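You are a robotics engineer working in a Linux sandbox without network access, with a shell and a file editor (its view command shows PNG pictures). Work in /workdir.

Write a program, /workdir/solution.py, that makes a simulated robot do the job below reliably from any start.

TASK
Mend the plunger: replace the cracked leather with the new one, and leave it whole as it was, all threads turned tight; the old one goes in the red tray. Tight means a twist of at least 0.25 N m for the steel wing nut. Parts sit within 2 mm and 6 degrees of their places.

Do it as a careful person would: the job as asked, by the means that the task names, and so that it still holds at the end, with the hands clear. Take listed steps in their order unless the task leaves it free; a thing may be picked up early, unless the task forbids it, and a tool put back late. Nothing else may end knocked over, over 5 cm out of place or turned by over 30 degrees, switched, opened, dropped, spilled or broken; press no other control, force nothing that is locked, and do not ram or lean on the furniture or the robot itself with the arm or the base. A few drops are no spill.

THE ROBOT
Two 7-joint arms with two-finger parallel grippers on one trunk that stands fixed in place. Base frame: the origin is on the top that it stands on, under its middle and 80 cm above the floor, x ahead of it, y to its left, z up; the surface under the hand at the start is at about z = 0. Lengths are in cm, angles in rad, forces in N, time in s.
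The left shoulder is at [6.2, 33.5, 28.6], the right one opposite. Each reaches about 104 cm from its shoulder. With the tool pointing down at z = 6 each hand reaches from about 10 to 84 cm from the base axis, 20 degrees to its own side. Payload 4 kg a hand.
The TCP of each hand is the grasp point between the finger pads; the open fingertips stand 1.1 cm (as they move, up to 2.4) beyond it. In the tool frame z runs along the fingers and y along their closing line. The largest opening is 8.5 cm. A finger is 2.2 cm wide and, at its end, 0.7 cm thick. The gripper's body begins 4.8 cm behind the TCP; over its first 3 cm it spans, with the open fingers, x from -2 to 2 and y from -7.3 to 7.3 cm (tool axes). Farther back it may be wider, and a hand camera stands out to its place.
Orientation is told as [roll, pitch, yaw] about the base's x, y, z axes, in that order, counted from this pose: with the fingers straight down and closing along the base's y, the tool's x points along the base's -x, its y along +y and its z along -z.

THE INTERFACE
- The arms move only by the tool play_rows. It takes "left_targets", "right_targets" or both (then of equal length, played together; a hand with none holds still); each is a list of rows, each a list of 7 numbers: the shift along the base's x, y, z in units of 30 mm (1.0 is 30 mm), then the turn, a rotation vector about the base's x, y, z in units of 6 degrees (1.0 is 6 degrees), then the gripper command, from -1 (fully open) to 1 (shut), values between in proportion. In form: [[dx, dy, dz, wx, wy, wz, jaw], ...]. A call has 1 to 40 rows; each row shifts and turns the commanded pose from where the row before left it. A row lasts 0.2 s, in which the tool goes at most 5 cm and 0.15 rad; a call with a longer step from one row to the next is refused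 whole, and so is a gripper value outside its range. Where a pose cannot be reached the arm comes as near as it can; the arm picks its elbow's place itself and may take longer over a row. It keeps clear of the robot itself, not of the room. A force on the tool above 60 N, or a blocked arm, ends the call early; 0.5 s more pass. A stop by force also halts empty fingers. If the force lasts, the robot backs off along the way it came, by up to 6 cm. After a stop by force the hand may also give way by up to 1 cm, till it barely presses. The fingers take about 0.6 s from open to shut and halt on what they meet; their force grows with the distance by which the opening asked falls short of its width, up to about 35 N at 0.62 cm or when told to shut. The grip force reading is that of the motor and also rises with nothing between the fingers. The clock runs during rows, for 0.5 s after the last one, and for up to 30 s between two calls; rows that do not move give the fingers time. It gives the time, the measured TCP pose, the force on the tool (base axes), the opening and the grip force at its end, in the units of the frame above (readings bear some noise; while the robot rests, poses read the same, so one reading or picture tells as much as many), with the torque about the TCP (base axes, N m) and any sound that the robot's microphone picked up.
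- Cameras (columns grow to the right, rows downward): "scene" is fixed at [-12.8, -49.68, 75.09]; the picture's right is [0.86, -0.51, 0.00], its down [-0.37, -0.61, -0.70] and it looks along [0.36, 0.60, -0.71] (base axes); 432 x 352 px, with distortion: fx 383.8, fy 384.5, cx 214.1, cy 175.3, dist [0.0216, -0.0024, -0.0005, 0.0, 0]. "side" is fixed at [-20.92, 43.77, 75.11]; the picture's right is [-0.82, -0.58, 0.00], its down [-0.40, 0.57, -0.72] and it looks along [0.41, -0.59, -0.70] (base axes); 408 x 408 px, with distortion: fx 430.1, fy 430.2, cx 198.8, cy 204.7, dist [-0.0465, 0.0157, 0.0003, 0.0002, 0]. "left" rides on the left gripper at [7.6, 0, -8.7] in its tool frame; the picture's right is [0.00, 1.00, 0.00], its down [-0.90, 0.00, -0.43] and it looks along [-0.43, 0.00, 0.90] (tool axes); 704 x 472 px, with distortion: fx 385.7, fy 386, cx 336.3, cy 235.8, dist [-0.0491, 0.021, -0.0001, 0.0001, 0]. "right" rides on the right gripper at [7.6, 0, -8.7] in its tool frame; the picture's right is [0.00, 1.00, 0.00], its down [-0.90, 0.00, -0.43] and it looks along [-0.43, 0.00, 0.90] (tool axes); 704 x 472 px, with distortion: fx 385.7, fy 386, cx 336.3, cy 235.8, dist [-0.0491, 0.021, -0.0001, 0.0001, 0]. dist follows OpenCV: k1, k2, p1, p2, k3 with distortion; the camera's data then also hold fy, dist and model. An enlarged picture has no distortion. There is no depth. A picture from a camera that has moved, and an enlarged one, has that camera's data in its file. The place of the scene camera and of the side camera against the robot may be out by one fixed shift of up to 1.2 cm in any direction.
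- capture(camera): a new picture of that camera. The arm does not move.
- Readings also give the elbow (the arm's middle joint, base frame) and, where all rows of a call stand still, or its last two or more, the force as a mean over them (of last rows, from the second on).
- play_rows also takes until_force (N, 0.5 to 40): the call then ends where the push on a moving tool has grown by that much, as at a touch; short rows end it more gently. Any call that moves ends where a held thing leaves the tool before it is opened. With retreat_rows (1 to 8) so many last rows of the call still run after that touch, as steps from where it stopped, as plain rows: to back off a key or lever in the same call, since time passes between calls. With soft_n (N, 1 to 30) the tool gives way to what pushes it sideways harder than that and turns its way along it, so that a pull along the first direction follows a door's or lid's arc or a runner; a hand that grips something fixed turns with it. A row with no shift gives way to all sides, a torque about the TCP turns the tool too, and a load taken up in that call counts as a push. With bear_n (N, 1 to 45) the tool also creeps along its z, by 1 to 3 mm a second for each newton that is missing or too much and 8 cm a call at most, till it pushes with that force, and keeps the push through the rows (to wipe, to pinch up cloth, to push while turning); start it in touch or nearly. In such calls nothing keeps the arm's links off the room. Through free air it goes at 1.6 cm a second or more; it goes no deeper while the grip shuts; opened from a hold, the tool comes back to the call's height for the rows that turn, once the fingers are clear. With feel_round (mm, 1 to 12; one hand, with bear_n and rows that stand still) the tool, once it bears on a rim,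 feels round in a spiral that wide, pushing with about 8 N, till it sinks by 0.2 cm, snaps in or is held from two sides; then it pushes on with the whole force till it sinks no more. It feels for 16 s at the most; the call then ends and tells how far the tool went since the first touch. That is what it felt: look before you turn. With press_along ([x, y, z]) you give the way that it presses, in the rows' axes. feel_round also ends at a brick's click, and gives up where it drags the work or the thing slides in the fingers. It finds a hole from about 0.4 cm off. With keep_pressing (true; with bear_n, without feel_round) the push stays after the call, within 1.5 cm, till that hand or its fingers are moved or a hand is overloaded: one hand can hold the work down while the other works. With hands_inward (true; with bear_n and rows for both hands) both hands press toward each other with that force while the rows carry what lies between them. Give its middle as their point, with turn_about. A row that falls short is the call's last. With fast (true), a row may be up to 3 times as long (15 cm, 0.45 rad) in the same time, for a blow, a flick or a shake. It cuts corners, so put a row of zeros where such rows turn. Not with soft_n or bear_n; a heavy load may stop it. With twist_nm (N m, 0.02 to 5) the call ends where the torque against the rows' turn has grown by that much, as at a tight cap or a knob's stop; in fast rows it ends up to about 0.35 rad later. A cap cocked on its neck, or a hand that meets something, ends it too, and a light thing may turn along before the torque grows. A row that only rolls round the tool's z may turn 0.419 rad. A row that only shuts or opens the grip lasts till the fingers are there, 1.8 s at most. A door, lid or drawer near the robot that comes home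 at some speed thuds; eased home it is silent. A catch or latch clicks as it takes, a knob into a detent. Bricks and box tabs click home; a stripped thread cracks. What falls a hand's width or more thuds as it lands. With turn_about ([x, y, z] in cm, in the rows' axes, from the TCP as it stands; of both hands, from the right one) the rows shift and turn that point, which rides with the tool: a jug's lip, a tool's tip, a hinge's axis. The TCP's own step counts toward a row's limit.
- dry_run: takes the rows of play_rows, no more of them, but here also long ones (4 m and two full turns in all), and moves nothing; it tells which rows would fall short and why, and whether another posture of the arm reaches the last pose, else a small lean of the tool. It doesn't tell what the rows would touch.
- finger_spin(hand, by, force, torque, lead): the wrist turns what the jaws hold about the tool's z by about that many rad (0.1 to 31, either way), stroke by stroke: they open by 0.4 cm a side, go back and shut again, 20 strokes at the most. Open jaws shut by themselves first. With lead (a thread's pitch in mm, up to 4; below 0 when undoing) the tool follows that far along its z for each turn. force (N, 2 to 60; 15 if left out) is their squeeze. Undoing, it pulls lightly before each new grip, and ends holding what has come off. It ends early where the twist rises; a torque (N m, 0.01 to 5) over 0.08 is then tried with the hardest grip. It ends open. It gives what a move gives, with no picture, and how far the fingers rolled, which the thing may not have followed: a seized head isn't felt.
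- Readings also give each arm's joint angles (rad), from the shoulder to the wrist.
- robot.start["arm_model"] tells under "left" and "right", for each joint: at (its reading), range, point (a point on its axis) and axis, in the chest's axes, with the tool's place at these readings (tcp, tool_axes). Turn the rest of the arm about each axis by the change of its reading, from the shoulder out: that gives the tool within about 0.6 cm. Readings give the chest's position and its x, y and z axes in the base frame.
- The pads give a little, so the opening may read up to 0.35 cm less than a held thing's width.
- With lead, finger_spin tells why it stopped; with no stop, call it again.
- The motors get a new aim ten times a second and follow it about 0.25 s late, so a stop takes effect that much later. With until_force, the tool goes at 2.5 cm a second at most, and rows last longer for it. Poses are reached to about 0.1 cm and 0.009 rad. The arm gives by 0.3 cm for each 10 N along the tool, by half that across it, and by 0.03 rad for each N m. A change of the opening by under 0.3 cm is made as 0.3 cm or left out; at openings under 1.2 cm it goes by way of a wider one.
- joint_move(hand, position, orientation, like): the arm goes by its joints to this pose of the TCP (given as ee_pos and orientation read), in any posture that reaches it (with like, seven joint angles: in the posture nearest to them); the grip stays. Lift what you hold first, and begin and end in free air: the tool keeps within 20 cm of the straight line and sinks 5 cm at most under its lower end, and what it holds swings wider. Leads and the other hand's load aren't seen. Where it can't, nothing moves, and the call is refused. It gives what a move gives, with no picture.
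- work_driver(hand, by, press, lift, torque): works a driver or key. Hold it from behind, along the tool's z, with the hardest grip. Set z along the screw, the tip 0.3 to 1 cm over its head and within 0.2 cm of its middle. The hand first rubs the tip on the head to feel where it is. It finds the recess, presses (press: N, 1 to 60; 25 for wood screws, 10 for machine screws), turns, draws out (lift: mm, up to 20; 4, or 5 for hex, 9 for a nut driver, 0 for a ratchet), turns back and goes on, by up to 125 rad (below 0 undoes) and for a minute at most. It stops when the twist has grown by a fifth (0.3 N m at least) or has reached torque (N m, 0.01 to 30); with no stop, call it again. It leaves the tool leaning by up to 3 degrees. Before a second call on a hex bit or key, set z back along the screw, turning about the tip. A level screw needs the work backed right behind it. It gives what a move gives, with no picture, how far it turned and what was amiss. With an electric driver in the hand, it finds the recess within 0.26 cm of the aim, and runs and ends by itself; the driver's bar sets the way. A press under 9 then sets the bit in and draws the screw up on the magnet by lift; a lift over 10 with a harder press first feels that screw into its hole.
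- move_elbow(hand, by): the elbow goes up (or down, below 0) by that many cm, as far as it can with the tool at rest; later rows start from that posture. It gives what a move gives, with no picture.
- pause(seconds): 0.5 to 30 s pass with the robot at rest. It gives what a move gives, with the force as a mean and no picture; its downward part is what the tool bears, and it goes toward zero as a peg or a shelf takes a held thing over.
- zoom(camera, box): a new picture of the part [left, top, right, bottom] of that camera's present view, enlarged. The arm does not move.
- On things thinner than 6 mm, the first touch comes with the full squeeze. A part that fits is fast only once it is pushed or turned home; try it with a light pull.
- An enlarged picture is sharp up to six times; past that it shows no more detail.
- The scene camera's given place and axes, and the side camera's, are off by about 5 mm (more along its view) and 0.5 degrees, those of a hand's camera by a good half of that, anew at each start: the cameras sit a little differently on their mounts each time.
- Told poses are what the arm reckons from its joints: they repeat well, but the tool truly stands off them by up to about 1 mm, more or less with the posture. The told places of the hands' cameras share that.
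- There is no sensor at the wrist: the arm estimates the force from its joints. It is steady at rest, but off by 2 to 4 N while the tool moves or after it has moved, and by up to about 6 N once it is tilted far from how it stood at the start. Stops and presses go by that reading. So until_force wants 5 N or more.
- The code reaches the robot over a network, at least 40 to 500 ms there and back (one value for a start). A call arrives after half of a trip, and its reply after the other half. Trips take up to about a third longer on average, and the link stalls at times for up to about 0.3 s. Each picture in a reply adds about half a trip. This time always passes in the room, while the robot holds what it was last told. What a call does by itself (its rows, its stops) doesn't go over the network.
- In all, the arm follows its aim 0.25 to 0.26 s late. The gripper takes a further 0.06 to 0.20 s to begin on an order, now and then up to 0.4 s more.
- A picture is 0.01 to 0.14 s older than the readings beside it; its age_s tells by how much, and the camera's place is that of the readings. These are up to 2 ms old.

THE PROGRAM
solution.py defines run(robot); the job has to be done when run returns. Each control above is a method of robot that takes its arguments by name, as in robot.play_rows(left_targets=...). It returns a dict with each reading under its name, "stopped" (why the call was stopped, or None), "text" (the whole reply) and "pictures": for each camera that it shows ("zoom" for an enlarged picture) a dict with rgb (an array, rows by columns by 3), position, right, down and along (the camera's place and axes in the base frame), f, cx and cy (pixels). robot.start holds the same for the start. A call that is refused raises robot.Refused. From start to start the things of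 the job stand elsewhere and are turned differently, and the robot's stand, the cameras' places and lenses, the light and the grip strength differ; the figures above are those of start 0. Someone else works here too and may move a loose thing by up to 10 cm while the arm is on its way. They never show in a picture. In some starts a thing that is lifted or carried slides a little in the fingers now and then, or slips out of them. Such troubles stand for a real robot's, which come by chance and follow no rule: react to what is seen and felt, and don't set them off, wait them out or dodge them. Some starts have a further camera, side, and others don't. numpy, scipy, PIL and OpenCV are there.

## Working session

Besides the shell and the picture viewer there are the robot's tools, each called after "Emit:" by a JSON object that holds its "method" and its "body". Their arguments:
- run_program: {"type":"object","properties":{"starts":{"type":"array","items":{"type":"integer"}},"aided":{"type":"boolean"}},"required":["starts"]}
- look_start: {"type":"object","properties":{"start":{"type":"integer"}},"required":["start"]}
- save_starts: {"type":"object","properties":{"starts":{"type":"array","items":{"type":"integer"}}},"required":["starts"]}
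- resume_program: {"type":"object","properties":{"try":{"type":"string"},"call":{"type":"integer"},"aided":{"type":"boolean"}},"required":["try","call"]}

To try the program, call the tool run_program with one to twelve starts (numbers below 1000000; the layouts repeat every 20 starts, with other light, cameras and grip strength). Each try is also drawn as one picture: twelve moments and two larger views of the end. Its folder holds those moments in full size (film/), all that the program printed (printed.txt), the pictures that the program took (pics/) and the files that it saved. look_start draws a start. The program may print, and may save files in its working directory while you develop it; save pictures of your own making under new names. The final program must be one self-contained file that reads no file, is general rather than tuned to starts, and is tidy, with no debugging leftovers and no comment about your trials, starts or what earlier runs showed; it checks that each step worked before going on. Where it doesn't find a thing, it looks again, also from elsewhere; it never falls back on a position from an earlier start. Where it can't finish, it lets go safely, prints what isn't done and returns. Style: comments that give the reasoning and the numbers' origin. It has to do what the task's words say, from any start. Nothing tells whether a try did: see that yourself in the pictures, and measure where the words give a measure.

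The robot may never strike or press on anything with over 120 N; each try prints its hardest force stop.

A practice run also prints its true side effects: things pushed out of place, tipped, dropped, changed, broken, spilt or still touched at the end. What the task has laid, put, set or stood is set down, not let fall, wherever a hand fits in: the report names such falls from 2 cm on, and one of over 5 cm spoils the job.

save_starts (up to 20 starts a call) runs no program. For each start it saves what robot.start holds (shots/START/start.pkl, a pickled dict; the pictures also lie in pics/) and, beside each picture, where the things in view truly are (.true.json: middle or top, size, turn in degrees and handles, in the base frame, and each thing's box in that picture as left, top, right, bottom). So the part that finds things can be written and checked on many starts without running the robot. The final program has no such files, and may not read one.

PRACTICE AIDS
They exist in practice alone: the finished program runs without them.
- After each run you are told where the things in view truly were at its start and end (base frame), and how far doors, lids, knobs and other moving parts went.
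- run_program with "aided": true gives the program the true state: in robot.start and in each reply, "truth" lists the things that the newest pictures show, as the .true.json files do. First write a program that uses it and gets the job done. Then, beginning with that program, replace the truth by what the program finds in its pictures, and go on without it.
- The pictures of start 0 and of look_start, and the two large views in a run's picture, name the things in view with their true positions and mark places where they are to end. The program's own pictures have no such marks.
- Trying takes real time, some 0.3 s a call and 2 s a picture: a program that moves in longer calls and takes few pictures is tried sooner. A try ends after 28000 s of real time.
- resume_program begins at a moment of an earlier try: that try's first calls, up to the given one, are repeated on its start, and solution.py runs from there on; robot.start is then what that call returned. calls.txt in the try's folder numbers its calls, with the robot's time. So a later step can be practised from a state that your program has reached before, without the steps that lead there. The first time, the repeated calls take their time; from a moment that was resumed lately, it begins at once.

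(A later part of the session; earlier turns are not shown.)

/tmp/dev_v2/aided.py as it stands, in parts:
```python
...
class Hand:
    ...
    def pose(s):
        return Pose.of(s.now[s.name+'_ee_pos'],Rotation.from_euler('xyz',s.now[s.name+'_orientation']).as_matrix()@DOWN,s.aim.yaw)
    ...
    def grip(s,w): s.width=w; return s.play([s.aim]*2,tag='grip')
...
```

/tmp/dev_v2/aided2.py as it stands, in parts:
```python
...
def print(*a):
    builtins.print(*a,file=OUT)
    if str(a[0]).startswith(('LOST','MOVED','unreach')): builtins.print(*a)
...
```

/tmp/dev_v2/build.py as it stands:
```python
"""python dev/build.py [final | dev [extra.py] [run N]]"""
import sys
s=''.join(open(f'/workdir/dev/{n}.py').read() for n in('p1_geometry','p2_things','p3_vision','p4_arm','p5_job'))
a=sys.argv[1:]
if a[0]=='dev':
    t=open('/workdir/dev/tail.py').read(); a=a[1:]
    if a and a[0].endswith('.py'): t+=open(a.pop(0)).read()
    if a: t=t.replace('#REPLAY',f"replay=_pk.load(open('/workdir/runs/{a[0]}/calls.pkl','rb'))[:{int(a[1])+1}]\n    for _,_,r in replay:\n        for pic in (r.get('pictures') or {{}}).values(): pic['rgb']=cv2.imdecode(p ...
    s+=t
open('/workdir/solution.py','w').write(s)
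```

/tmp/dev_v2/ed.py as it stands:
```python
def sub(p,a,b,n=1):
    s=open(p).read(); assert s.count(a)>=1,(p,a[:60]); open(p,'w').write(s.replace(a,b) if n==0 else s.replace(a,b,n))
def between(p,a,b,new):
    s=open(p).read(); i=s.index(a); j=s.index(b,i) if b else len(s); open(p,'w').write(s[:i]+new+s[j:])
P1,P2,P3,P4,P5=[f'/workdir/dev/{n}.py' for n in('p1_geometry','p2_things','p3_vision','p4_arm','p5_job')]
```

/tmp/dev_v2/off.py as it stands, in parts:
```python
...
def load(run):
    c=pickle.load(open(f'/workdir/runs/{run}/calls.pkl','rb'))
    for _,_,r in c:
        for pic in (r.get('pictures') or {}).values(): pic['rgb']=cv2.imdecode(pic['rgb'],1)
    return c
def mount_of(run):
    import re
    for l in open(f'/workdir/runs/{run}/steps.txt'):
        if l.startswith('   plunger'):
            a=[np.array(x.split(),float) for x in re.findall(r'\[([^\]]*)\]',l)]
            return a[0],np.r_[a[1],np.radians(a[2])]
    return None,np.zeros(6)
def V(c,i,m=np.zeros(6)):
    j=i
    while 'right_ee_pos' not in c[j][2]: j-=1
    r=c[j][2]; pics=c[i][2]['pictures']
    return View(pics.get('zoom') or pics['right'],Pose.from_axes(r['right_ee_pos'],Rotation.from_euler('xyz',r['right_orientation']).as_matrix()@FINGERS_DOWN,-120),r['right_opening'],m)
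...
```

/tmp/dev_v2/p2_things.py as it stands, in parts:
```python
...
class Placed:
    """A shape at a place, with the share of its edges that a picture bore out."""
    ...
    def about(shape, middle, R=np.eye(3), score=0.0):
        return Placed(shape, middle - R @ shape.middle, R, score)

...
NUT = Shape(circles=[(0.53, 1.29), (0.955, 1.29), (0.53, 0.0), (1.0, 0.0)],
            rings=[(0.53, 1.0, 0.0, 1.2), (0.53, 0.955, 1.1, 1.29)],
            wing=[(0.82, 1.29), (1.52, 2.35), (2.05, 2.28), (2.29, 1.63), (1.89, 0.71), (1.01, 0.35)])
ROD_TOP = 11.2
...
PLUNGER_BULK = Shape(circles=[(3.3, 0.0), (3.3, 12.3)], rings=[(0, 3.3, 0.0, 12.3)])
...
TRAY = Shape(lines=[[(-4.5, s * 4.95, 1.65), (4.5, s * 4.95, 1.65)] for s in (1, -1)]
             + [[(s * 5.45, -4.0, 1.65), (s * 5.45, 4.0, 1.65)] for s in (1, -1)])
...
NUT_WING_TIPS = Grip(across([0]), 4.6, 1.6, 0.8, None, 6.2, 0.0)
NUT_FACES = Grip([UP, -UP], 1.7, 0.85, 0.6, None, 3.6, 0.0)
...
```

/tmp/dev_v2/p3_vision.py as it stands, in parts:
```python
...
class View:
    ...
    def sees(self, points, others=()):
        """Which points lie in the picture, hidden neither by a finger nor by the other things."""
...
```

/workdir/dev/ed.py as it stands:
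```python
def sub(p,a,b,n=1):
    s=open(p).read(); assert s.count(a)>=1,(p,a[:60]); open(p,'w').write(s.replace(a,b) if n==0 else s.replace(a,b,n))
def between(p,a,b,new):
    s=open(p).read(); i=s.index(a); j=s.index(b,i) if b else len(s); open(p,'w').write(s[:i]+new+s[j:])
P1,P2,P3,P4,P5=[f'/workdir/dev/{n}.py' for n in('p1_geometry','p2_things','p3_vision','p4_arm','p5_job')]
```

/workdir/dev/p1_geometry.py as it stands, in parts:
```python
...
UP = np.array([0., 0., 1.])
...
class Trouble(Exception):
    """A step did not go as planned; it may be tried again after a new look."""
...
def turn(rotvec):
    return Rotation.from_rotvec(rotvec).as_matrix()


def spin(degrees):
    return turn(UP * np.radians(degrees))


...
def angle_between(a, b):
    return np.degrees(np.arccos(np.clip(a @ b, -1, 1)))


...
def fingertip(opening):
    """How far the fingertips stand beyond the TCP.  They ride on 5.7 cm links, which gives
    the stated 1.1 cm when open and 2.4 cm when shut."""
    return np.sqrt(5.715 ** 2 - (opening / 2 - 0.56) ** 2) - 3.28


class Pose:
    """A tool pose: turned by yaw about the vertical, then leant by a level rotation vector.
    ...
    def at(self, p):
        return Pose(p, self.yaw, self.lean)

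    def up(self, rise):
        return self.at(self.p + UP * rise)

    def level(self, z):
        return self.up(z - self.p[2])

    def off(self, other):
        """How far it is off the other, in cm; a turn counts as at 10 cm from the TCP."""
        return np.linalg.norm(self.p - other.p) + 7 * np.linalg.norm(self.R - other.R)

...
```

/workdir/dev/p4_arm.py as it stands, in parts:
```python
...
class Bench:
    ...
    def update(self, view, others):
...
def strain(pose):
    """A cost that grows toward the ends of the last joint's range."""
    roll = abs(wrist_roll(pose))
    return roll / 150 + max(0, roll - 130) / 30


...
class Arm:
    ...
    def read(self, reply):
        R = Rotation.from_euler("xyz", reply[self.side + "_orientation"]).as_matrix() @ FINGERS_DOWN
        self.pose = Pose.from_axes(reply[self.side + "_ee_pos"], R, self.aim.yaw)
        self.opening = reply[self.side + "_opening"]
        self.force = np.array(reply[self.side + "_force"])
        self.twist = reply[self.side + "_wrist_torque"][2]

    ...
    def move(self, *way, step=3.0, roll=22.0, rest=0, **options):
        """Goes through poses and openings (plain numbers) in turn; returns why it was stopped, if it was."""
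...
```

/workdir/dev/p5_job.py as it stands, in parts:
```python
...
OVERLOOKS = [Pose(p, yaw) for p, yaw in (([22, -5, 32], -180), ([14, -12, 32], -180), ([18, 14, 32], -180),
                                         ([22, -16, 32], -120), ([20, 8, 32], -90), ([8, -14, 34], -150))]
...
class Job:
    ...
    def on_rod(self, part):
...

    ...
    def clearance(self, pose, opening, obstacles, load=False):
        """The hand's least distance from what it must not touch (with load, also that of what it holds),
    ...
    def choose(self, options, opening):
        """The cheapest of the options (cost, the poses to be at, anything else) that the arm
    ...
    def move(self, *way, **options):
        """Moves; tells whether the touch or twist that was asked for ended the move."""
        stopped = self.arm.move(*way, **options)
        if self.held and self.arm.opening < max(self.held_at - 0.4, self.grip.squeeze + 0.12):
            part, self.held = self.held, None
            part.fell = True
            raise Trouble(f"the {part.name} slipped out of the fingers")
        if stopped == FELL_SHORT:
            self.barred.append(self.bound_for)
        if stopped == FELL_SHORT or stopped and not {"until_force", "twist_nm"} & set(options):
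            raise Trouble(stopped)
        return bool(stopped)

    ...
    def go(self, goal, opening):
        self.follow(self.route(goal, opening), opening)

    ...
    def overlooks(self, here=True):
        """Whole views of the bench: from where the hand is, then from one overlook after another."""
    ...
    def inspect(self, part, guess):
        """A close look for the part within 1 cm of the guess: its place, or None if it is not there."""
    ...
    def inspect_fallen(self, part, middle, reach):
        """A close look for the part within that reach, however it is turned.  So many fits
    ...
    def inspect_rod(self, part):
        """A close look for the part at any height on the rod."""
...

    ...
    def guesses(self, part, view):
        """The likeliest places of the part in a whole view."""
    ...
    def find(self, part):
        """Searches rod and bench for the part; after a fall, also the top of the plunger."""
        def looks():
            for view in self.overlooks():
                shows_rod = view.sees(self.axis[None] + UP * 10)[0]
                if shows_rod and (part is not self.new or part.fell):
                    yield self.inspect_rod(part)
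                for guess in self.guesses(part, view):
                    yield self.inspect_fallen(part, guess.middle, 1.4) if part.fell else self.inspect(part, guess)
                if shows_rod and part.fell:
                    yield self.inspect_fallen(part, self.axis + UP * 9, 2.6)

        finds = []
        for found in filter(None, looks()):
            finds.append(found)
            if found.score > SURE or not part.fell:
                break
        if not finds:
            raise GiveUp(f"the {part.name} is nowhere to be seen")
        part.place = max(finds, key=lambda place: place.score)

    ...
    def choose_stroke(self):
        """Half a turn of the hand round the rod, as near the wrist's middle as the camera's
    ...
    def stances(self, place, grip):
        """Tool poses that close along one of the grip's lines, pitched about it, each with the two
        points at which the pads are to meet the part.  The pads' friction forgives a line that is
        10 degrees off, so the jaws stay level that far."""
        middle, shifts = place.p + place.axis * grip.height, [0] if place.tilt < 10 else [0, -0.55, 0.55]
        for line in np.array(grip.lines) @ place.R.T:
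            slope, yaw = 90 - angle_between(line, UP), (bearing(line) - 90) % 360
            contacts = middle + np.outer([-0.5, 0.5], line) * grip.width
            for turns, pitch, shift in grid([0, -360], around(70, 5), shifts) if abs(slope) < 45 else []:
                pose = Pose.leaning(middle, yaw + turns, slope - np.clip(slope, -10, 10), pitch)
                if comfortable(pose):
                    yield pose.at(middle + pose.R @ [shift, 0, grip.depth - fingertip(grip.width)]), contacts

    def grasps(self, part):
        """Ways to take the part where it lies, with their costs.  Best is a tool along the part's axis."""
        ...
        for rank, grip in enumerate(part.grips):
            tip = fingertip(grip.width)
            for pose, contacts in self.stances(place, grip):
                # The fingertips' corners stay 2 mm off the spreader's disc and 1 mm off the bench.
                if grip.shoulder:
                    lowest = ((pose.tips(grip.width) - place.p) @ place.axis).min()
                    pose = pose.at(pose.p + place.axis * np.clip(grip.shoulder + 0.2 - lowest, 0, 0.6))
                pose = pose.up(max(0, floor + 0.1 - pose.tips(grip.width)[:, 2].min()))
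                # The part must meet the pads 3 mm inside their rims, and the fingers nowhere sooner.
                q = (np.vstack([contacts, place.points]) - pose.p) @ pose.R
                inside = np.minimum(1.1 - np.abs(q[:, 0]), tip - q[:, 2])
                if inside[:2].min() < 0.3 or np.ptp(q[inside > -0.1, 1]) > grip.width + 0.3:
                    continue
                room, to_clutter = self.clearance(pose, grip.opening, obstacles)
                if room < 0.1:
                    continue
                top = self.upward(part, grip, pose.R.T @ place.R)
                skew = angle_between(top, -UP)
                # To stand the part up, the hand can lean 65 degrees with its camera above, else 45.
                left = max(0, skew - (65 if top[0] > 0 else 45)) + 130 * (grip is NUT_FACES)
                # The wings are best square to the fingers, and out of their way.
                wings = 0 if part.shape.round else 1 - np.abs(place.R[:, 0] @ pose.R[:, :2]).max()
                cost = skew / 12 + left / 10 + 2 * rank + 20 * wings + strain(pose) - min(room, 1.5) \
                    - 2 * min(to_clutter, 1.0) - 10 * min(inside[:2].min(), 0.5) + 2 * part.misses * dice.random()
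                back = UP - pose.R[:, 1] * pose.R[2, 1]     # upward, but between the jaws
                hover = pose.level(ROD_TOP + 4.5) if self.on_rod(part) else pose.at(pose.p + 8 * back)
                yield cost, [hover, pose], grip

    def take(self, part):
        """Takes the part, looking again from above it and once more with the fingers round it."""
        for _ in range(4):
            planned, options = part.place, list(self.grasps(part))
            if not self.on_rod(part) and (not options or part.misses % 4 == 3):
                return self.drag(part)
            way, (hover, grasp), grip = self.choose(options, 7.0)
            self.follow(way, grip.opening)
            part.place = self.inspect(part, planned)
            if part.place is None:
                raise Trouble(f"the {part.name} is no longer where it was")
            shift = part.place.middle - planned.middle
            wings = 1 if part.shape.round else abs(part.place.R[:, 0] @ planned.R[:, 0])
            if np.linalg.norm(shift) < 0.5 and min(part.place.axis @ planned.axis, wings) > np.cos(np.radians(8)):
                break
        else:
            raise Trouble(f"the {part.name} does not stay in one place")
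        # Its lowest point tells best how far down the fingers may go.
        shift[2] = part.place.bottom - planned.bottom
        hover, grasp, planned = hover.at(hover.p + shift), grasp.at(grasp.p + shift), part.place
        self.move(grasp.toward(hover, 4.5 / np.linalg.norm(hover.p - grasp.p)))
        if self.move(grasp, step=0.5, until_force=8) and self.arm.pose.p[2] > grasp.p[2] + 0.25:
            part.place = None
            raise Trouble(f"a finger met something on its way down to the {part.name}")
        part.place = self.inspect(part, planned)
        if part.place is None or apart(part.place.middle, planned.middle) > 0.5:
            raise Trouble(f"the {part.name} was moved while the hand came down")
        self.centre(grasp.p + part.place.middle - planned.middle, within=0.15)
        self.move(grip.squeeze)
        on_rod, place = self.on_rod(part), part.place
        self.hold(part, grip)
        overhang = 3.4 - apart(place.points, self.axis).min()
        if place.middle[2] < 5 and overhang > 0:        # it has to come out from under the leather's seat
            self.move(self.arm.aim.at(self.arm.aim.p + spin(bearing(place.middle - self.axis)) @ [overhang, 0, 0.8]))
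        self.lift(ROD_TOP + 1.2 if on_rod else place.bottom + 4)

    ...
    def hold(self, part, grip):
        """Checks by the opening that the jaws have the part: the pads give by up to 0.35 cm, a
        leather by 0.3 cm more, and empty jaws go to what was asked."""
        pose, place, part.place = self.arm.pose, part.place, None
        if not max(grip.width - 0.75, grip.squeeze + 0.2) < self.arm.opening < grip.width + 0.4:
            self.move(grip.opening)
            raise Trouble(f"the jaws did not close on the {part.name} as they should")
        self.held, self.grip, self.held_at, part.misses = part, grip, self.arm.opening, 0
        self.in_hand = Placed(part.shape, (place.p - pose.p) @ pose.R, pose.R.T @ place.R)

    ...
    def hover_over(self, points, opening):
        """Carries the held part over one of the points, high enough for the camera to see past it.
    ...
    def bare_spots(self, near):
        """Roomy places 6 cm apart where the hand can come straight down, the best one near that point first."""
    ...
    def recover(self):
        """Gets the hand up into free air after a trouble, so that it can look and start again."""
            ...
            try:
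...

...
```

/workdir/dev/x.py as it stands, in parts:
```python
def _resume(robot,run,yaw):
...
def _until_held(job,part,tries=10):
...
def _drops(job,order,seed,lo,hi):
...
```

View /workdir/pics/m1.png

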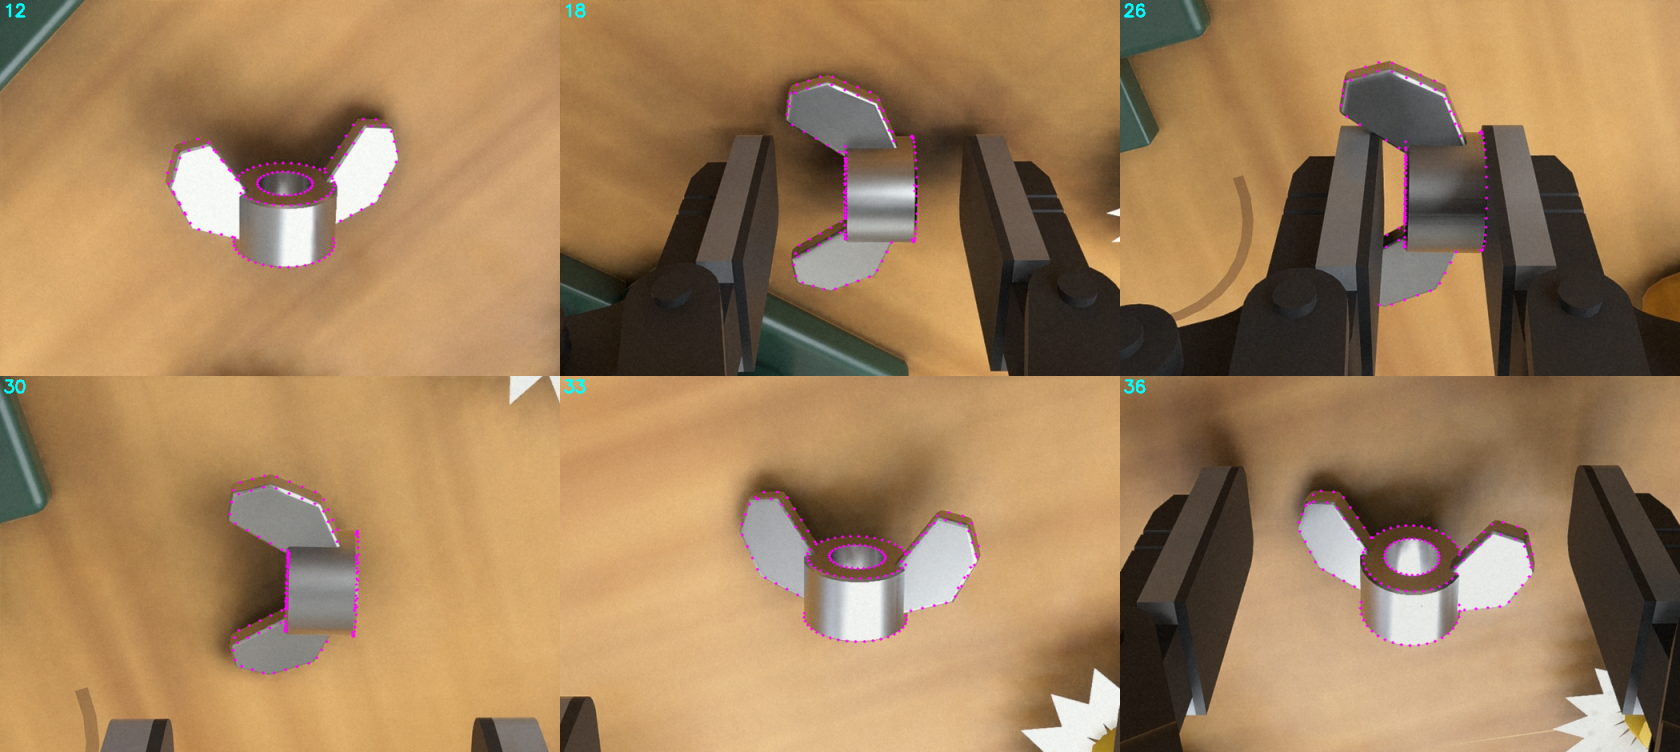

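```bash
cd /workdir && python - <<'E'
exec(open('dev/ed.py').read())
sub(P5,'''The pads' friction forgives a line that is
        10 degrees off, so the jaws stay level that far."""''','''The pads' friction forgives a line that is
        20 degrees off, so the jaws stay level that far."""''')
sub(P5,'np.clip(slope, -10, 10), pitch)','np.clip(slope, -20.5, 20.5), pitch)')
between(P5,'''                # The part must meet the pads 3 mm''','''                room, to_clutter = self.clearance(pose, grip.opening, obstacles)
                if room < 0.1:''','''                # The part must meet the pads well inside their rims, and the fingers nowhere sooner.
                q = (np.vstack([contacts, place.points]) - pose.p) @ pose.R
                inside = np.minimum(1.1 - np.abs(q[:, 0]), tip - q[:, 2])
                bite = inside[:2].min()
                if bite < (0.05 if grip is NUT_WING_TIPS else 0.3) or np.ptp(q[inside > -0.1, 1]) > grip.width + 0.3:
                    continue
''')
between(P5,'''                cost = skew / 12 + left / 10''','''    def take(self''','''                awry = abs(q[0, 0]) + abs(q[0, 2] - q[1, 2])
                cost = skew / 12 + left / 10 + 2 * rank + 20 * wings + awry + strain(pose) - min(room, 1.5) \\
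                    - 2 * min(to_clutter, 1.0) - 20 * min(bite, 0.4) + 2 * part.misses * dice.random()
                back = UP - pose.R[:, 1] * pose.R[2, 1]     # upward, but between the jaws
                hover = pose.level(ROD_TOP + 4.5) if self.on_rod(part) else pose.at(pose.p + 8 * back)
                yield cost, [hover, pose], grip, bite

''')
sub(P5,'way, (hover, grasp), grip = self.choose(options, 7.0)','way, (hover, grasp), grip, bite = self.choose(options, 7.0)')
sub(P5,'np.cos(np.radians(8))','np.cos(np.radians(4))')
sub(P5,'''        self.move(grip.squeeze)
        on_rod, place''','''        if bite < 0.45 and place_is_low:
            # A wing that lies on the bench shows only 3 mm of its tip: the fingertips have to sweep the bench.
            self.move(grip.width + 0.7, self.arm.aim.up(-0.5), step=0.1, until_force=6)
        self.move(grip.squeeze)
        on_rod, place'''.replace('bite < 0.45 and place_is_low','grip is NUT_WING_TIPS and bite < 0.45'))
sub(P5,'''            self.move(grip.opening)
            raise Trouble(f"the jaws did not''','''            part.fell = True
            self.move(grip.opening)
            raise Trouble(f"the jaws did not''')
between(P5,'''        def looks():''','''        finds = []''','''        def looks():
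            for count, view in enumerate(self.overlooks()):
                part.fell |= count > 1      # not to be seen standing, so it may have been knocked over
                shows_rod = view.sees(self.axis[None] + UP * 10)[0]
                if shows_rod and (part is not self.new or part.fell):
                    yield self.inspect_rod(part)
                for guess in self.guesses(part, view):
                    yield self.inspect_fallen(part, guess.middle, 1.4) if part.fell else self.inspect(part, guess)
                if shows_rod and part.fell:
                    yield self.inspect_fallen(part, self.axis + UP * 9, 2.6)

''')
E
(cat dev/x_resume.py; cat <<'E'
def _run(robot):
    job=_resume(robot,'015_start1',-45); job.nut.fell=True
    job.go(Pose([22,-8,5],-100),0.0)
    for w in (0.0,4.6,6.2):
        job.move(w,Pose([22,-8,fingertip(w)+.5],-100)); job.move(job.arm.aim.up(-1.0),step=.1,until_force=6); job.move(job.arm.aim.up(-.2),rest=2); print(w,job.arm.opening,job.arm.pose.p[2],fingertip(job.arm.opening),job.arm.force)
        job.move(job.arm.aim.level(5))
    job.recover(); job.go(OVERLOOKS[0],0.0)
    _until_held(job,job.nut,4); print('=== stood up')
    _drops(job,['nut']*2,2,5,9)
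E
) > dev/x.py; python dev/build.py dev dev/x.py
```

```text
(no output)
```

Emit:
{"method": "resume_program", "body": {"try": "runs/015_start1", "call": 117, "aided": true}}

```text
start 1: the program ran to its end; ended at 426 s after 104 calls; force stops 0; side effects: bucket nut is still touched; picture: runs/020_start1/film.png
truly, at the start (base frame, cm): new leather middle [2.5, -20.1, 0.9], turned 116.0 degrees; brass spreader middle [14.0, -2.0, 8.1], turned -90.0 degrees; steel wing nut middle [14.0, -2.0, 10.8], turned -90.0 degrees; cracked leather middle [14.0, -2.0, 7.1], turned -90.0 degrees; scrap tray top [12.5, 13.0, 0.4], turned -90.0 degrees; flower press crank middle [43.0, 6.0, 28.4], turned to 0.0 degrees (shut 0.0, open 1800.0); flower press platen middle [49.0, 6.0, 11.5], slid to 0.0 (shut 0.0, open 8.6); olive soap cake middle [28.0, -29.0, 2.0], turned -98.0 degrees; 50 gram weight middle [41.0, -34.0, 1.4], turned -90.0 degrees; daisy head middle [31.5, 4.5, 0.7], turned -10.0 degrees; 20 gram weight middle [41.0, -28.5, 1.0], turned -90.0 degrees; 100 gram weight middle [41.0, -39.5, 1.8], turned -90.0 degrees; 20 gram weight middle [41.0, -23.0, 1.0], turned -90.0 degrees; daisy head middle [29.0, 16.0, 0.7], turned -90.0 degrees; beeswax block middle [28.0, -18.0, 1.9], turned -80.0 degrees; daisy head middle [25.5, 9.5, 0.7], turned -50.0 degrees
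truly, at the end (base frame, cm): new leather middle [2.5, -20.1, 0.9], turned 116.0 degrees; brass spreader middle [14.0, -2.0, 8.1], turned -90.0 degrees; steel wing nut middle [21.7, -7.8, 4.9], turned -111.0 degrees; cracked leather middle [14.0, -2.0, 7.1], turned -90.0 degrees; scrap tray top [12.5, 13.0, 0.4], turned -90.0 degrees; daisy head middle [27.7, -4.2, 0.7], turned 30.0 degrees; beeswax block middle [28.0, -18.0, 1.9], turned -80.0 degrees; daisy head middle [31.5, 4.5, 0.7], turned -10.0 degrees; daisy head middle [25.5, 9.5, 0.7], turned -50.0 degrees; olive soap cake middle [28.0, -29.0, 2.0], turned -98.0 degrees; red tray middle [12.5, 13.0, 0.9], turned -90.0 degrees; daisy head middle [29.0, 16.0, 0.7], turned -90.0 degrees; 20 gram weight middle [41.0, -23.0, 1.0], turned -90.0 degrees; 20 gram weight middle [41.0, -28.5, 1.0], turned -90.0 degrees; flower press platen middle [49.0, 6.0, 11.5], slid to 0.0 (shut 0.0, open 8.6); nutcracker lever middle [53.8, 54.0, 20.8], turned to 0.0 degrees (shut 0.0, open 93.0)
truly, parts that move: flower press crank turns from 0 (shut) to 1800 (open) degrees: 0 at the start, 0 to 0 on the way, 0 at the end; flower press platen slides from 0 (shut) to 86 (open) mm: 0 at the start, 0 to 0 on the way, 0 at the end; nutcracker lever turns from 0 (shut) to 93 (open) degrees: 0 at the start, 0 to 0 on the way, 0 at the end
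0.0 0.0 2.4 2.4074972527465897 [-0.2  0.5  5.5]
4.6 4.63 2.16 2.1588601747057266 [-0.2 -1.   4.8]
6.2 6.28 1.8 1.819492621820332 [ 1.1 -2.8  7. ]
Traceback (most recent call last):
  File "solution.py", line 1535, in run
    try: _run(p)
         ~~~~^^^
  File "solution.py", line 1595, in _run
    _until_held(job,job.nut,4); print('=== stood up')
    ~~~~~~~~~~~^^^^^^^^^^^^^^^
  File "solution.py", line 1578, in _until_held
    raise GiveUp('test')
<run_path>.GiveUp: test
```

```bash
cd /workdir; cut -c1-230 runs/020_start1/steps.txt | sed -n 5,120p
```

```text
6    inspect new leather mid[  2.49 -20.12   0.85] tilt 0.1 yaw -0 score 0.71 best 0.72 TRUE [2.5, -20.1, 0.9] yaw 116.0 tilt 0
  8 t275.9 go n23 p[21.97, -8.06, 4.96] o[   0.    0. -100.] F[2.6, -1.1, -0.1] Tz-0.06 w0.0 g26.6   
  9 t277.1  n2 p[22.01, -8.01, 2.88] o[  -0.    0. -100.] F[0.2, 0.9, 0.2] Tz-0.12 w0.0 g26.5   
 10 t279.5  n10 p[22.05, -8.01, 2.4] o[   0.    0. -100.] F[-0.1, 1.0, 0.0] Tz-0.11 w0.0 g26.6 {'until_force': 6} stopped in row 8 (right hand): the force on the tool changed by as muc 
 11 t280.9  n3 p[22.05, -8.01, 2.4] o[   0.    0. -100.] F[-0.2, 0.5, 5.5] Tz-0.12 w0.0 g26.5   
## 0.0 0.0 2.4 2.4074972527465897 [-0.2  0.5  5.5]
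 12 t281.9  n1 p[21.97, -8.04, 5.0] o[   0.    0. -100.] F[-0.5, -0.1, -1.3] Tz-0.18 w0.0 g26.4   
 13 t283.5  n2 p[22.01, -8.02, 2.61] o[  -0.    0. -100.] F[0.6, -0.1, -2.2] Tz-0.03 w4.63 g0.1   
 14 t285.9  n10 p[22.01, -8.0, 2.16] o[   0.    0. -100.] F[-0.3, -0.4, -0.8] Tz-0.16 w4.63 g0.0 {'until_force': 6} stopped in row 8 (right hand): the force on the tool changed by as muc 
 15 t287.4  n3 p[22.04, -8.0, 2.16] o[   0.    0. -100.] F[-0.2, -1.0, 4.8] Tz-0.19 w4.63 g0.5   
## 4.6 4.63 2.16 2.1588601747057266 [-0.2 -1.   4.8]
 16 t288.6  n2 p[22.04, -8.04, 5.0] o[   0.    0. -100.] F[1.7, -1.7, -0.4] Tz-0.09 w4.63 g0.1   
 17 t290.1  n2 p[21.98, -8.02, 2.35] o[   0.    0. -100.] F[2.5, -3.0, -1.3] Tz-0.1 w6.24 g0.1   
 18 t292.5  n10 p[21.98, -7.94, 1.81] o[   0.    0. -100.] F[1.5, -2.3, 1.4] Tz0.0 w6.24 g0.7 {'until_force': 6} stopped in row 8 (right hand): the force on the tool changed by as muc 
 19 t293.9  n3 p[21.97, -7.94, 1.8] o[   0.    0. -100.] F[1.1, -2.8, 7.0] Tz-0.02 w6.28 g0.6   
## 6.2 6.28 1.8 1.819492621820332 [ 1.1 -2.8  7. ]
 20 t295.1  n2 p[22.02, -7.99, 5.05] o[   0.    0. -100.] F[-0.8, 0.3, -0.3] Tz-0.18 w6.24 g0.1   
 21 t297.5 recover n8 p[22.01, -8.0, 17.04] o[   0.    0. -100.] F[0.6, -0.2, -1.9] Tz-0.08 w6.24 g0.0   
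 23 t303.0 go n19 p[22.0, -4.97, 31.98] o[   0.   -0. -180.] F[0.3, -2.9, -1.7] Tz-0.15 w0.0 g27.4   
25    inspect_rod wing nut None best 0.13 TRUE [22.5, 1.4, 0.9] yaw -135.0 tilt 90
26    fallen? wing nut [22.5   1.25  1.  ] mid[22.47  1.53  1.23] tilt 77.5 yaw 46 score 0.63 best 0.63 TRUE [22.5, 1.4, 0.9] yaw -135.0 tilt 90
   chose of 28 yaw -44 lean [-3. -4.] [4.6, np.float64(0.5367877937702331)]
 28 t319.9 take n28 p[22.51, 1.57, 10.72] o[ -0.  -5. -44.] F[1.5, -0.3, 0.6] Tz-0.19 w6.19 g0.2   
29    inspect wing nut mid[22.47  1.37  1.  ] tilt 89.8 yaw 45 score 0.79 best 0.79 TRUE [22.5, 1.4, 0.9] yaw -135.0 tilt 90
   chose of 12 yaw -135 lean [-11.  11.] [1.7, np.float64(0.5966523191362643)]
 31 t325.6 take n17 p[23.06, 1.54, 10.78] o[   0.  -15. -135.] F[-0.2, -0.6, 0.4] Tz-0.11 w3.6 g0.2   
32    inspect wing nut mid[22.56  1.38  1.01] tilt 89.3 yaw 46 score 0.69 best 0.69 TRUE [22.5, 1.4, 0.9] yaw -135.0 tilt 90
 33 t327.4 take n2 p[23.11, 1.47, 7.27] o[   0.  -15. -135.] F[0.6, -0.6, -0.6] Tz-0.14 w3.6 g0.2   
 34 t330.1 take n10 p[23.15, 1.52, 2.74] o[   0.  -15. -135.] F[1.2, -0.5, 0.0] Tz-0.14 w3.6 g0.2 {'until_force': 8}  
35    inspect wing nut mid[22.58  1.41  1.  ] tilt 89.7 yaw 45 score 0.78 best 0.78 TRUE [22.5, 1.4, 0.9] yaw -135.0 tilt 90
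 36 t331.9 take n1 p[23.19, 1.53, 2.78] o[   0.  -15. -135.] F[1.3, -0.5, 0.3] Tz-0.12 w1.76 g32.7   
 37 t333.5 lift<take n4 p[23.15, 1.46, 6.78] o[   0.  -15. -135.] F[0.4, -1.6, 0.6] Tz-0.01 w1.76 g32.8   
38    in hand wing nut mid[22.47  1.26  4.93] tilt 90.5 yaw 43 score 0.75 tool [-0.13 -0.34  1.94] skew 89.9 TRUE [22.5, 1.3, 5.0] yaw -138.0 tilt 90
   chose of 195 yaw -105 lean [ 4. -1.] [array([21.5 , -8.25,  0.  ]), np.float64(-105.0), np.float64(0.0)]
 40 t338.0 hover_over<park n12 p[21.86, -8.35, 13.91] o[   0.    4. -105.] F[-0.1, -1.2, 0.9] Tz-0.07 w1.76 g32.3   
 42 t340.0 set_down<park n3 p[21.85, -8.33, 7.43] o[   0.    4. -105.] F[-0.6, -0.1, 0.1] Tz-0.13 w1.76 g33.1   
43    in hand wing nut mid[21.56 -8.23  5.45] tilt 90.1 yaw 73 score 0.79 tool [-0.12 -0.32  1.98] skew 90.0 TRUE [21.6, -8.2, 5.5] yaw -108.0 tilt 89
 44 t341.9 set_down<park n1 p[21.75, -8.37, 7.5] o[   0.    5. -105.] F[-1.2, 1.3, 1.0] Tz-0.2 w1.76 g32.8   
 45 t345.5 set_down<park n13 p[21.81, -8.37, 2.9] o[   0.    5. -105.] F[-0.6, -1.1, 0.0] Tz-0.21 w1.76 g32.9 {'until_force': 6} stopped in row 13 (right hand): the force on the tool changed by as mu 
 46 t348.1 release<set_down n7 p[21.69, -8.65, 11.03] o[   0.    5. -105.] F[-1.7, -0.2, -1.9] Tz-0.07 w3.55 g0.2   
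47    inspect wing nut mid[21.43 -8.58  0.96] tilt 91.8 yaw 73 score 0.55 best 0.55 TRUE [21.4, -8.5, 0.9] yaw -108.0 tilt 90
   chose of 33 yaw -17 lean [ -3. -10.] [4.6, np.float64(0.2485060873462912)]
 49 t353.6 take n17 p[21.34, -8.57, 10.47] o[ -0. -10. -16.] F[1.3, 0.5, -2.8] Tz-0.21 w6.17 g0.1   
50    inspect wing nut mid[21.39 -8.48  1.  ] tilt 89.9 yaw 72 score 0.82 best 0.82 TRUE [21.4, -8.5, 0.9] yaw -108.0 tilt 90
   chose of 23 yaw -108 lean [ 5. -2.] [1.7, np.float64(0.5980559382040402)]
 52 t359.1 take n17 p[21.65, -8.72, 10.9] o[  -0.    5. -109.] F[-0.2, 0.7, 0.6] Tz-0.2 w3.55 g0.0   
53    inspect wing nut mid[21.44 -8.49  0.99] tilt 90.4 yaw 72 score 0.68 best 0.72 TRUE [21.4, -8.5, 0.9] yaw -108.0 tilt 90
 54 t360.9 take n2 p[21.73, -8.67, 7.36] o[  -0.    5. -109.] F[-0.3, -0.4, -1.9] Tz-0.11 w3.55 g0.1   
 55 t363.5 take n9 p[21.7, -8.76, 2.8] o[  -0.    5. -109.] F[0.2, -1.5, -0.4] Tz-0.03 w3.55 g0.1 {'until_force': 8}  
56    inspect wing nut mid[21.47 -8.46  1.01] tilt 89.3 yaw 72 score 0.64 best 0.64 TRUE [21.4, -8.5, 0.9] yaw -108.0 tilt 90
 57 t365.4 take n1 p[21.74, -8.74, 2.85] o[  -0.    5. -109.] F[0.2, -1.5, -0.3] Tz-0.05 w1.8 g33.1   
 58 t367.0 lift<take n4 p[21.73, -8.74, 6.89] o[  -0.    5. -109.] F[0.6, -1.5, -0.8] Tz-0.13 w1.8 g32.7   
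59    in hand wing nut mid[21.54 -8.49  4.94] tilt 89.9 yaw 71 score 0.73 tool [ 0.   -0.26  1.96] skew 90.2 TRUE [21.5, -8.5, 4.9] yaw -109.0 tilt 90
   chose of 269 yaw -135 lean [-10.  10.] [array([21.5, -8.5,  0. ]), np.float64(-135.0), np.float64(0.0)]
 61 t371.1 hover_over<park n10 p[22.02, -8.39, 13.9] o[  -0.  -14. -135.] F[1.9, -1.6, -1.3] Tz-0.12 w1.8 g32.5   
 63 t373.1 set_down<park n3 p[21.98, -8.36, 7.41] o[  -0.  -14. -135.] F[1.4, -0.1, 1.3] Tz-0.08 w1.8 g32.9   
64    in hand wing nut mid[21.4  -8.61  5.43] tilt 90.2 yaw 45 score 0.78 tool [-0.1  -0.23  2.06] skew 90.3 TRUE [21.5, -8.5, 5.6] yaw -135.0 tilt 90
 65 t375.0 set_down<park n1 p[22.06, -8.34, 7.53] o[  -0.  -13. -135.] F[0.8, -0.6, 1.5] Tz-0.14 w1.8 g32.9   
 66 t378.2 set_down<park n12 p[22.07, -8.28, 2.86] o[  -1.  -13. -135.] F[-1.2, -0.1, 4.1] Tz0.04 w1.8 g33.1 {'until_force': 6}  
 67 t381.0 release<set_down n7 p[22.52, -7.83, 11.06] o[  -0.  -12. -135.] F[1.3, -3.0, 0.3] Tz-0.22 w3.64 g0.1   
68    inspect wing nut mid[21.87 -8.11  1.01] tilt 89.5 yaw 46 score 0.69 best 0.69 TRUE [21.8, -8.1, 0.9] yaw -136.0 tilt 90
   chose of 6 yaw -134 lean [-11.  10.] [1.7, np.float64(0.5935369381084605)]
 70 t383.8 take n5 p[22.45, -7.94, 10.77] o[  -0.  -15. -134.] F[0.8, -1.5, 2.0] Tz-0.18 w3.64 g0.1   
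71    inspect wing nut mid[21.92 -8.07  1.06] tilt 89.2 yaw 46 score 0.68 best 0.68 TRUE [21.8, -8.1, 0.9] yaw -136.0 tilt 90
 72 t385.5 take n2 p[22.48, -7.92, 7.3] o[  -0.  -15. -134.] F[1.3, -0.7, 0.8] Tz-0.13 w3.64 g0.0   
 73 t388.1 take n9 p[22.5, -7.94, 2.78] o[  -0.  -15. -134.] F[1.5, 0.8, 1.8] Tz-0.11 w3.64 g0.1 {'until_force': 8}  
74    inspect wing nut mid[21.89 -8.06  1.01] tilt 89.5 yaw 45 score 0.77 best 0.77 TRUE [21.8, -8.1, 0.9] yaw -136.0 tilt 90
 75 t389.9 take n1 p[22.53, -7.96, 2.82] o[  -0.  -15. -134.] F[1.7, 0.4, 2.5] Tz-0.11 w1.8 g33.0   
 76 t391.5 lift<take n4 p[22.51, -7.93, 6.8] o[  -0.  -15. -134.] F[0.6, -2.5, 1.0] Tz-0.11 w1.8 g32.6   
77    in hand wing nut mid[21.84 -8.14  4.87] tilt 90.3 yaw 42 score 0.76 tool [-0.11 -0.33  2.03] skew 89.5 TRUE [21.8, -8.1, 4.9] yaw -139.0 tilt 90
   chose of 174 yaw -105 lean [ 4. -2.] [array([21.5 , -8.25,  0.  ]), np.float64(-105.0), np.float64(0.0)]
 79 t396.0 hover_over<park n12 p[21.81, -8.39, 14.06] o[   1.    5. -105.] F[1.5, 0.7, -2.0] Tz-0.07 w1.8 g33.2   
 81 t397.9 set_down<park n3 p[21.81, -8.42, 7.52] o[   1.    5. -105.] F[0.8, -2.1, -0.3] Tz-0.14 w1.8 g32.5   
82    in hand wing nut mid[21.51 -8.32  5.47] tilt 89.0 yaw 72 score 0.75 tool [-0.15 -0.34  2.04] skew 88.6 TRUE [21.5, -8.3, 5.6] yaw -109.0 tilt 89
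 83 t399.8 set_down<park n1 p[21.74, -8.25, 7.6] o[   2.    6. -105.] F[-0.3, -1.9, -0.9] Tz-0.09 w1.8 g33.0   
 84 t403.5 set_down<park n13 p[21.69, -8.39, 2.98] o[   2.    5. -105.] F[-0.3, -0.9, 0.0] Tz-0.15 w1.8 g32.7 {'until_force': 6} stopped in row 13 (right hand): the force on the tool changed by as mu 
 85 t405.9 release<set_down n7 p[21.65, -8.58, 10.98] o[   2.    5. -105.] F[0.7, 0.7, -0.8] Tz-0.24 w3.6 g0.2   
86    inspect wing nut mid[21.69 -7.85  0.98] tilt 90.9 yaw 70 score 0.77 best 0.77 TRUE [21.7, -7.8, 0.9] yaw -110.0 tilt 90
   chose of 23 yaw -109 lean [-14.   5.] [1.7, np.float64(0.5875351441467116)]
 88 t409.1 take n7 p[22.15, -7.5, 10.7] o[   0.  -15. -109.] F[1.7, -1.5, 0.4] Tz-0.29 w3.6 g0.1   
89    inspect wing nut mid[21.74 -7.71  1.1 ] tilt 89.0 yaw 72 score 0.69 best 0.69 TRUE [21.7, -7.8, 0.9] yaw -110.0 tilt 90
   chose of 8 yaw -109 lean [-19.   6.] [1.7, np.float64(0.5854275697729037)]
 91 t411.9 take n5 p[22.28, -7.19, 10.85] o[   0.  -20. -108.] F[1.0, -0.7, 1.0] Tz-0.15 w3.6 g0.0   
92    inspect wing nut mid[21.73 -7.78  1.  ] tilt 90.1 yaw 71 score 0.62 best 0.63 TRUE [21.7, -7.8, 0.9] yaw -110.0 tilt 90
   chose of 17 yaw -109 lean [-14.   5.] [1.7, np.float64(0.5991319614277824)]
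 94 t414.6 take n5 p[22.17, -7.49, 10.8] o[   0.  -15. -109.] F[1.1, -0.3, 1.1] Tz-0.1 w3.6 g0.0   
95    inspect wing nut mid[21.7  -7.75  1.07] tilt 89.3 yaw 72 score 0.68 best 0.68 TRUE [21.7, -7.8, 0.9] yaw -110.0 tilt 90
   chose of 8 yaw -109 lean [-19.   6.] [1.7, np.float64(0.5897116797117112)]
 97 t417.4 take n5 p[22.17, -7.28, 10.79] o[  -0.  -20. -109.] F[1.1, -1.6, 0.9] Tz-0.25 w3.6 g0.0   
98    inspect wing nut mid[21.75 -7.74  1.02] tilt 89.2 yaw 72 score 0.60 best 0.60 TRUE [21.7, -7.8, 0.9] yaw -110.0 tilt 90
 99 t419.1 take n2 p[22.26, -7.26, 7.26] o[  -0.  -20. -109.] F[1.6, -1.3, 1.8] Tz-0.21 w3.6 g0.0   
100 t421.8 take n9 p[22.26, -7.25, 2.74] o[  -0.  -20. -109.] F[1.1, -0.8, 1.6] Tz-0.15 w3.6 g0.0 {'until_force': 8}  
101    inspect wing nut mid[21.7  -7.73  0.99] tilt 90.1 yaw 70 score 0.78 best 0.78 TRUE [21.7, -7.8, 0.9] yaw -110.0 tilt 90
102 t423.7 take n1 p[22.3, -7.24, 2.78] o[   0.  -20. -109.] F[1.3, -0.6, 1.6] Tz-0.13 w1.76 g32.9   
103 t425.3 lift<take n4 p[22.26, -7.21, 6.77] o[  -0.  -20. -109.] F[0.7, 0.2, 0.6] Tz-0.15 w1.76 g32.9   
104    in hand wing nut mid[21.72 -7.81  4.93] tilt 90.2 yaw 70 score 0.77 tool [-0.07 -0.32  1.99] skew 89.9 TRUE [21.7, -7.8, 4.9] yaw -111.0 tilt 90
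## Traceback (most recent call last):
  File "solution.py", line 1535, in run
    try: _run(p)
         ~~~~^^^
  File "solution.py", line 1595, in _run
    _until_held(job,job.nut,4); print('=== stood up')
    ~~~~~~~~~~~^^^^^^^^^^^^^^^
  File "solution.py", line 1578, in _until_held
    raise GiveUp('test')
<run_path>.GiveUp: test
```

```bash
cd /workdir && cat > dev/offjob.py <<'E'
exec(open('/workdir/dev/off.py').read().split("if __name__")[0])
class FakeRobot:
    class Refused(Exception): pass
    def __init__(s,start): s.start=start
    def dry_run(s,**k): return {'text':'every row is in reach'}
def make_job(run,first=None):
    c=load(first or run); axis,m=mount_of(run); job=Job(FakeRobot(c[0][2])); job.axis=axis; job.arm.mount=m
    for i,(n,k,r) in enumerate(c[:30]):
        if n=='zoom' and k['box'][2]-k['box'][0]>690: v=V(c,i,m); job.bench.update(v,[Placed(PLUNGER_BULK,axis)])
    for part in (job.old,job.spreader): part.place=Placed(part.shape,axis+UP*part.seat)
    job.tray=Placed(TRAY,axis+[-1.5,15,0],spin(90)); job.arm.aim=job.arm.pose=OVERLOOKS[0]; job.choose_stroke()
    return job
def lying(shape,xy,yaw,tilt,roll,z=0):
    R=spin(yaw)@turn(np.radians([tilt,0,0]))@spin(roll); p=Placed.about(shape,np.array([*xy,0.]),R); return Placed(shape,p.p+UP*(z-p.bottom),R)
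def show(job,part,n=6):
    t=time.time(); o=sorted(job.grasps(part),key=lambda o:o[0]); print(len(o),'options',round(time.time()-t,1),'s')
    for c,(h,p),g,b in o[:n]: print('  %.1f'%c,g.width,'yaw %.0f'%p.yaw,'lean',np.degrees(p.lean[:2]).round(0),'bite %.2f'%b,'skew %.0f'%angle_between(part.place.axis@p.R,-UP),'cam' if (part.place.axis@p.R)[0]>0 else '')
    return o
E
python - <<'E'
exec(open('/workdir/dev/ed.py').read())
sub(P5,'130 * (grip is NUT_FACES)','250 * (grip is NUT_FACES)')
exec(open('/workdir/dev/offjob.py').read())
job=make_job('015_start1')
for xy,yaw,tilt,roll in (((22.5,1.4),45,90,19),((21.4,-8.5),72,90,-19),((21.4,-8.5),-108,90,-19),((21.4,-8.5),72,126,0),((21.4,-8.5),-108,126,0)):
    job.nut.place=lying(NUT,xy,yaw,tilt,roll); print(xy,yaw,tilt,roll); o=show(job,job.nut,4)
    c,(h,p),g,b=o[0]
    job.arm.aim=job.arm.pose=p; job.held,job.grip,job.held_at=job.nut,g,g.width; pl=job.nut.place; job.nut.place=None
    job.in_hand=Placed(NUT,(pl.p-p.p)@p.R,p.R.T@pl.R); job.arm.aim=job.arm.pose=p.up(5); job.arm.asked=0
    job.follow=lambda way,opening=None: print('   way',[(w.p.round(0).tolist(),round(w.yaw),np.degrees(w.lean[:2]).round(0).tolist()) for w in way[-1:]])
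    t=time.time(); print('   ->',job.hover_over(job.bare_spots(job.axis),g.opening),round(time.time()-t,1)); job.held=None
E
```

```text
(22.5, 1.4) 45 90 19
20 options 0.1 s
  8.3 4.6 yaw -225 lean [11. 11.] bite 0.06 skew 75 cam
  9.6 4.6 yaw -225 lean [7. 7.] bite 0.06 skew 80 cam
  10.4 4.6 yaw -225 lean [4. 4.] bite 0.05 skew 85 cam
  11.1 4.6 yaw -45 lean [11. 11.] bite 0.06 skew 75 
   way [([23.0, 2.0, 14.0], -45, [11.0, 11.0])]
   -> [array([22.25,  2.25,  0.  ]), np.float64(-45.0), np.float64(60.0)] 0.4
(21.4, -8.5) 72 90 -19
23 options 0.1 s
  10.5 4.6 yaw -198 lean [ 5. 14.] bite 0.06 skew 75 cam
  10.6 4.6 yaw -198 lean [ 3. 10.] bite 0.06 skew 80 cam
  11.1 4.6 yaw -198 lean [2. 5.] bite 0.05 skew 85 cam
  11.4 4.6 yaw -198 lean [2. 5.] bite 0.05 skew 85 cam
   way [([23.0, 2.0, 14.0], -45, [11.0, 11.0])]
   -> [array([22.25,  2.25,  0.  ]), np.float64(-45.0), np.float64(60.0)] 0.3
(21.4, -8.5) -108 90 -19
19 options 0.1 s
  10.7 4.6 yaw -18 lean [-2. -5.] bite 0.05 skew 85 cam
  11.3 4.6 yaw -18 lean [-2. -5.] bite 0.05 skew 85 cam
  11.3 4.6 yaw -18 lean [0. 0.] bite 0.05 skew 90 cam
  11.9 4.6 yaw -18 lean [0. 0.] bite 0.05 skew 90 cam
   way [([22.0, 2.0, 14.0], -30, [8.0, 13.0])]
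   -> [array([22.25,  2.25,  0.  ]), np.float64(-30.0), np.float64(70.0)] 0.4
(21.4, -8.5) 72 126 0
26 options 0.1 s
  7.5 4.6 yaw -198 lean [ 3. 10.] bite 0.41 skew 116 cam
  7.8 4.6 yaw -198 lean [ 5. 14.] bite 0.39 skew 111 cam
  8.3 4.6 yaw -198 lean [2. 5.] bite 0.40 skew 121 cam
  8.6 4.6 yaw -198 lean [2. 5.] bite 0.45 skew 121 cam
   way [([22.0, -9.0, 13.0], -90, [6.0, 0.0])]
   -> [array([21.5 , -8.25,  0.  ]), np.float64(-90.0), np.float64(110.0)] 0.4
(21.4, -8.5) -108 126 0
28 options 0.1 s
  7.9 4.6 yaw -18 lean [-2. -5.] bite 0.40 skew 121 cam
  8.3 4.6 yaw -18 lean [0. 0.] bite 0.49 skew 126 cam
  8.3 4.6 yaw -18 lean [-2. -5.] bite 0.45 skew 121 cam
  8.8 4.6 yaw -18 lean [ -3. -10.] bite 0.32 skew 116 cam
   way [([14.0, 25.0, 13.0], 30, [-16.0, 27.0])]
   -> [array([14. , 24.5,  0. ]), np.float64(30.0), np.float64(90.0)] 0.5
```

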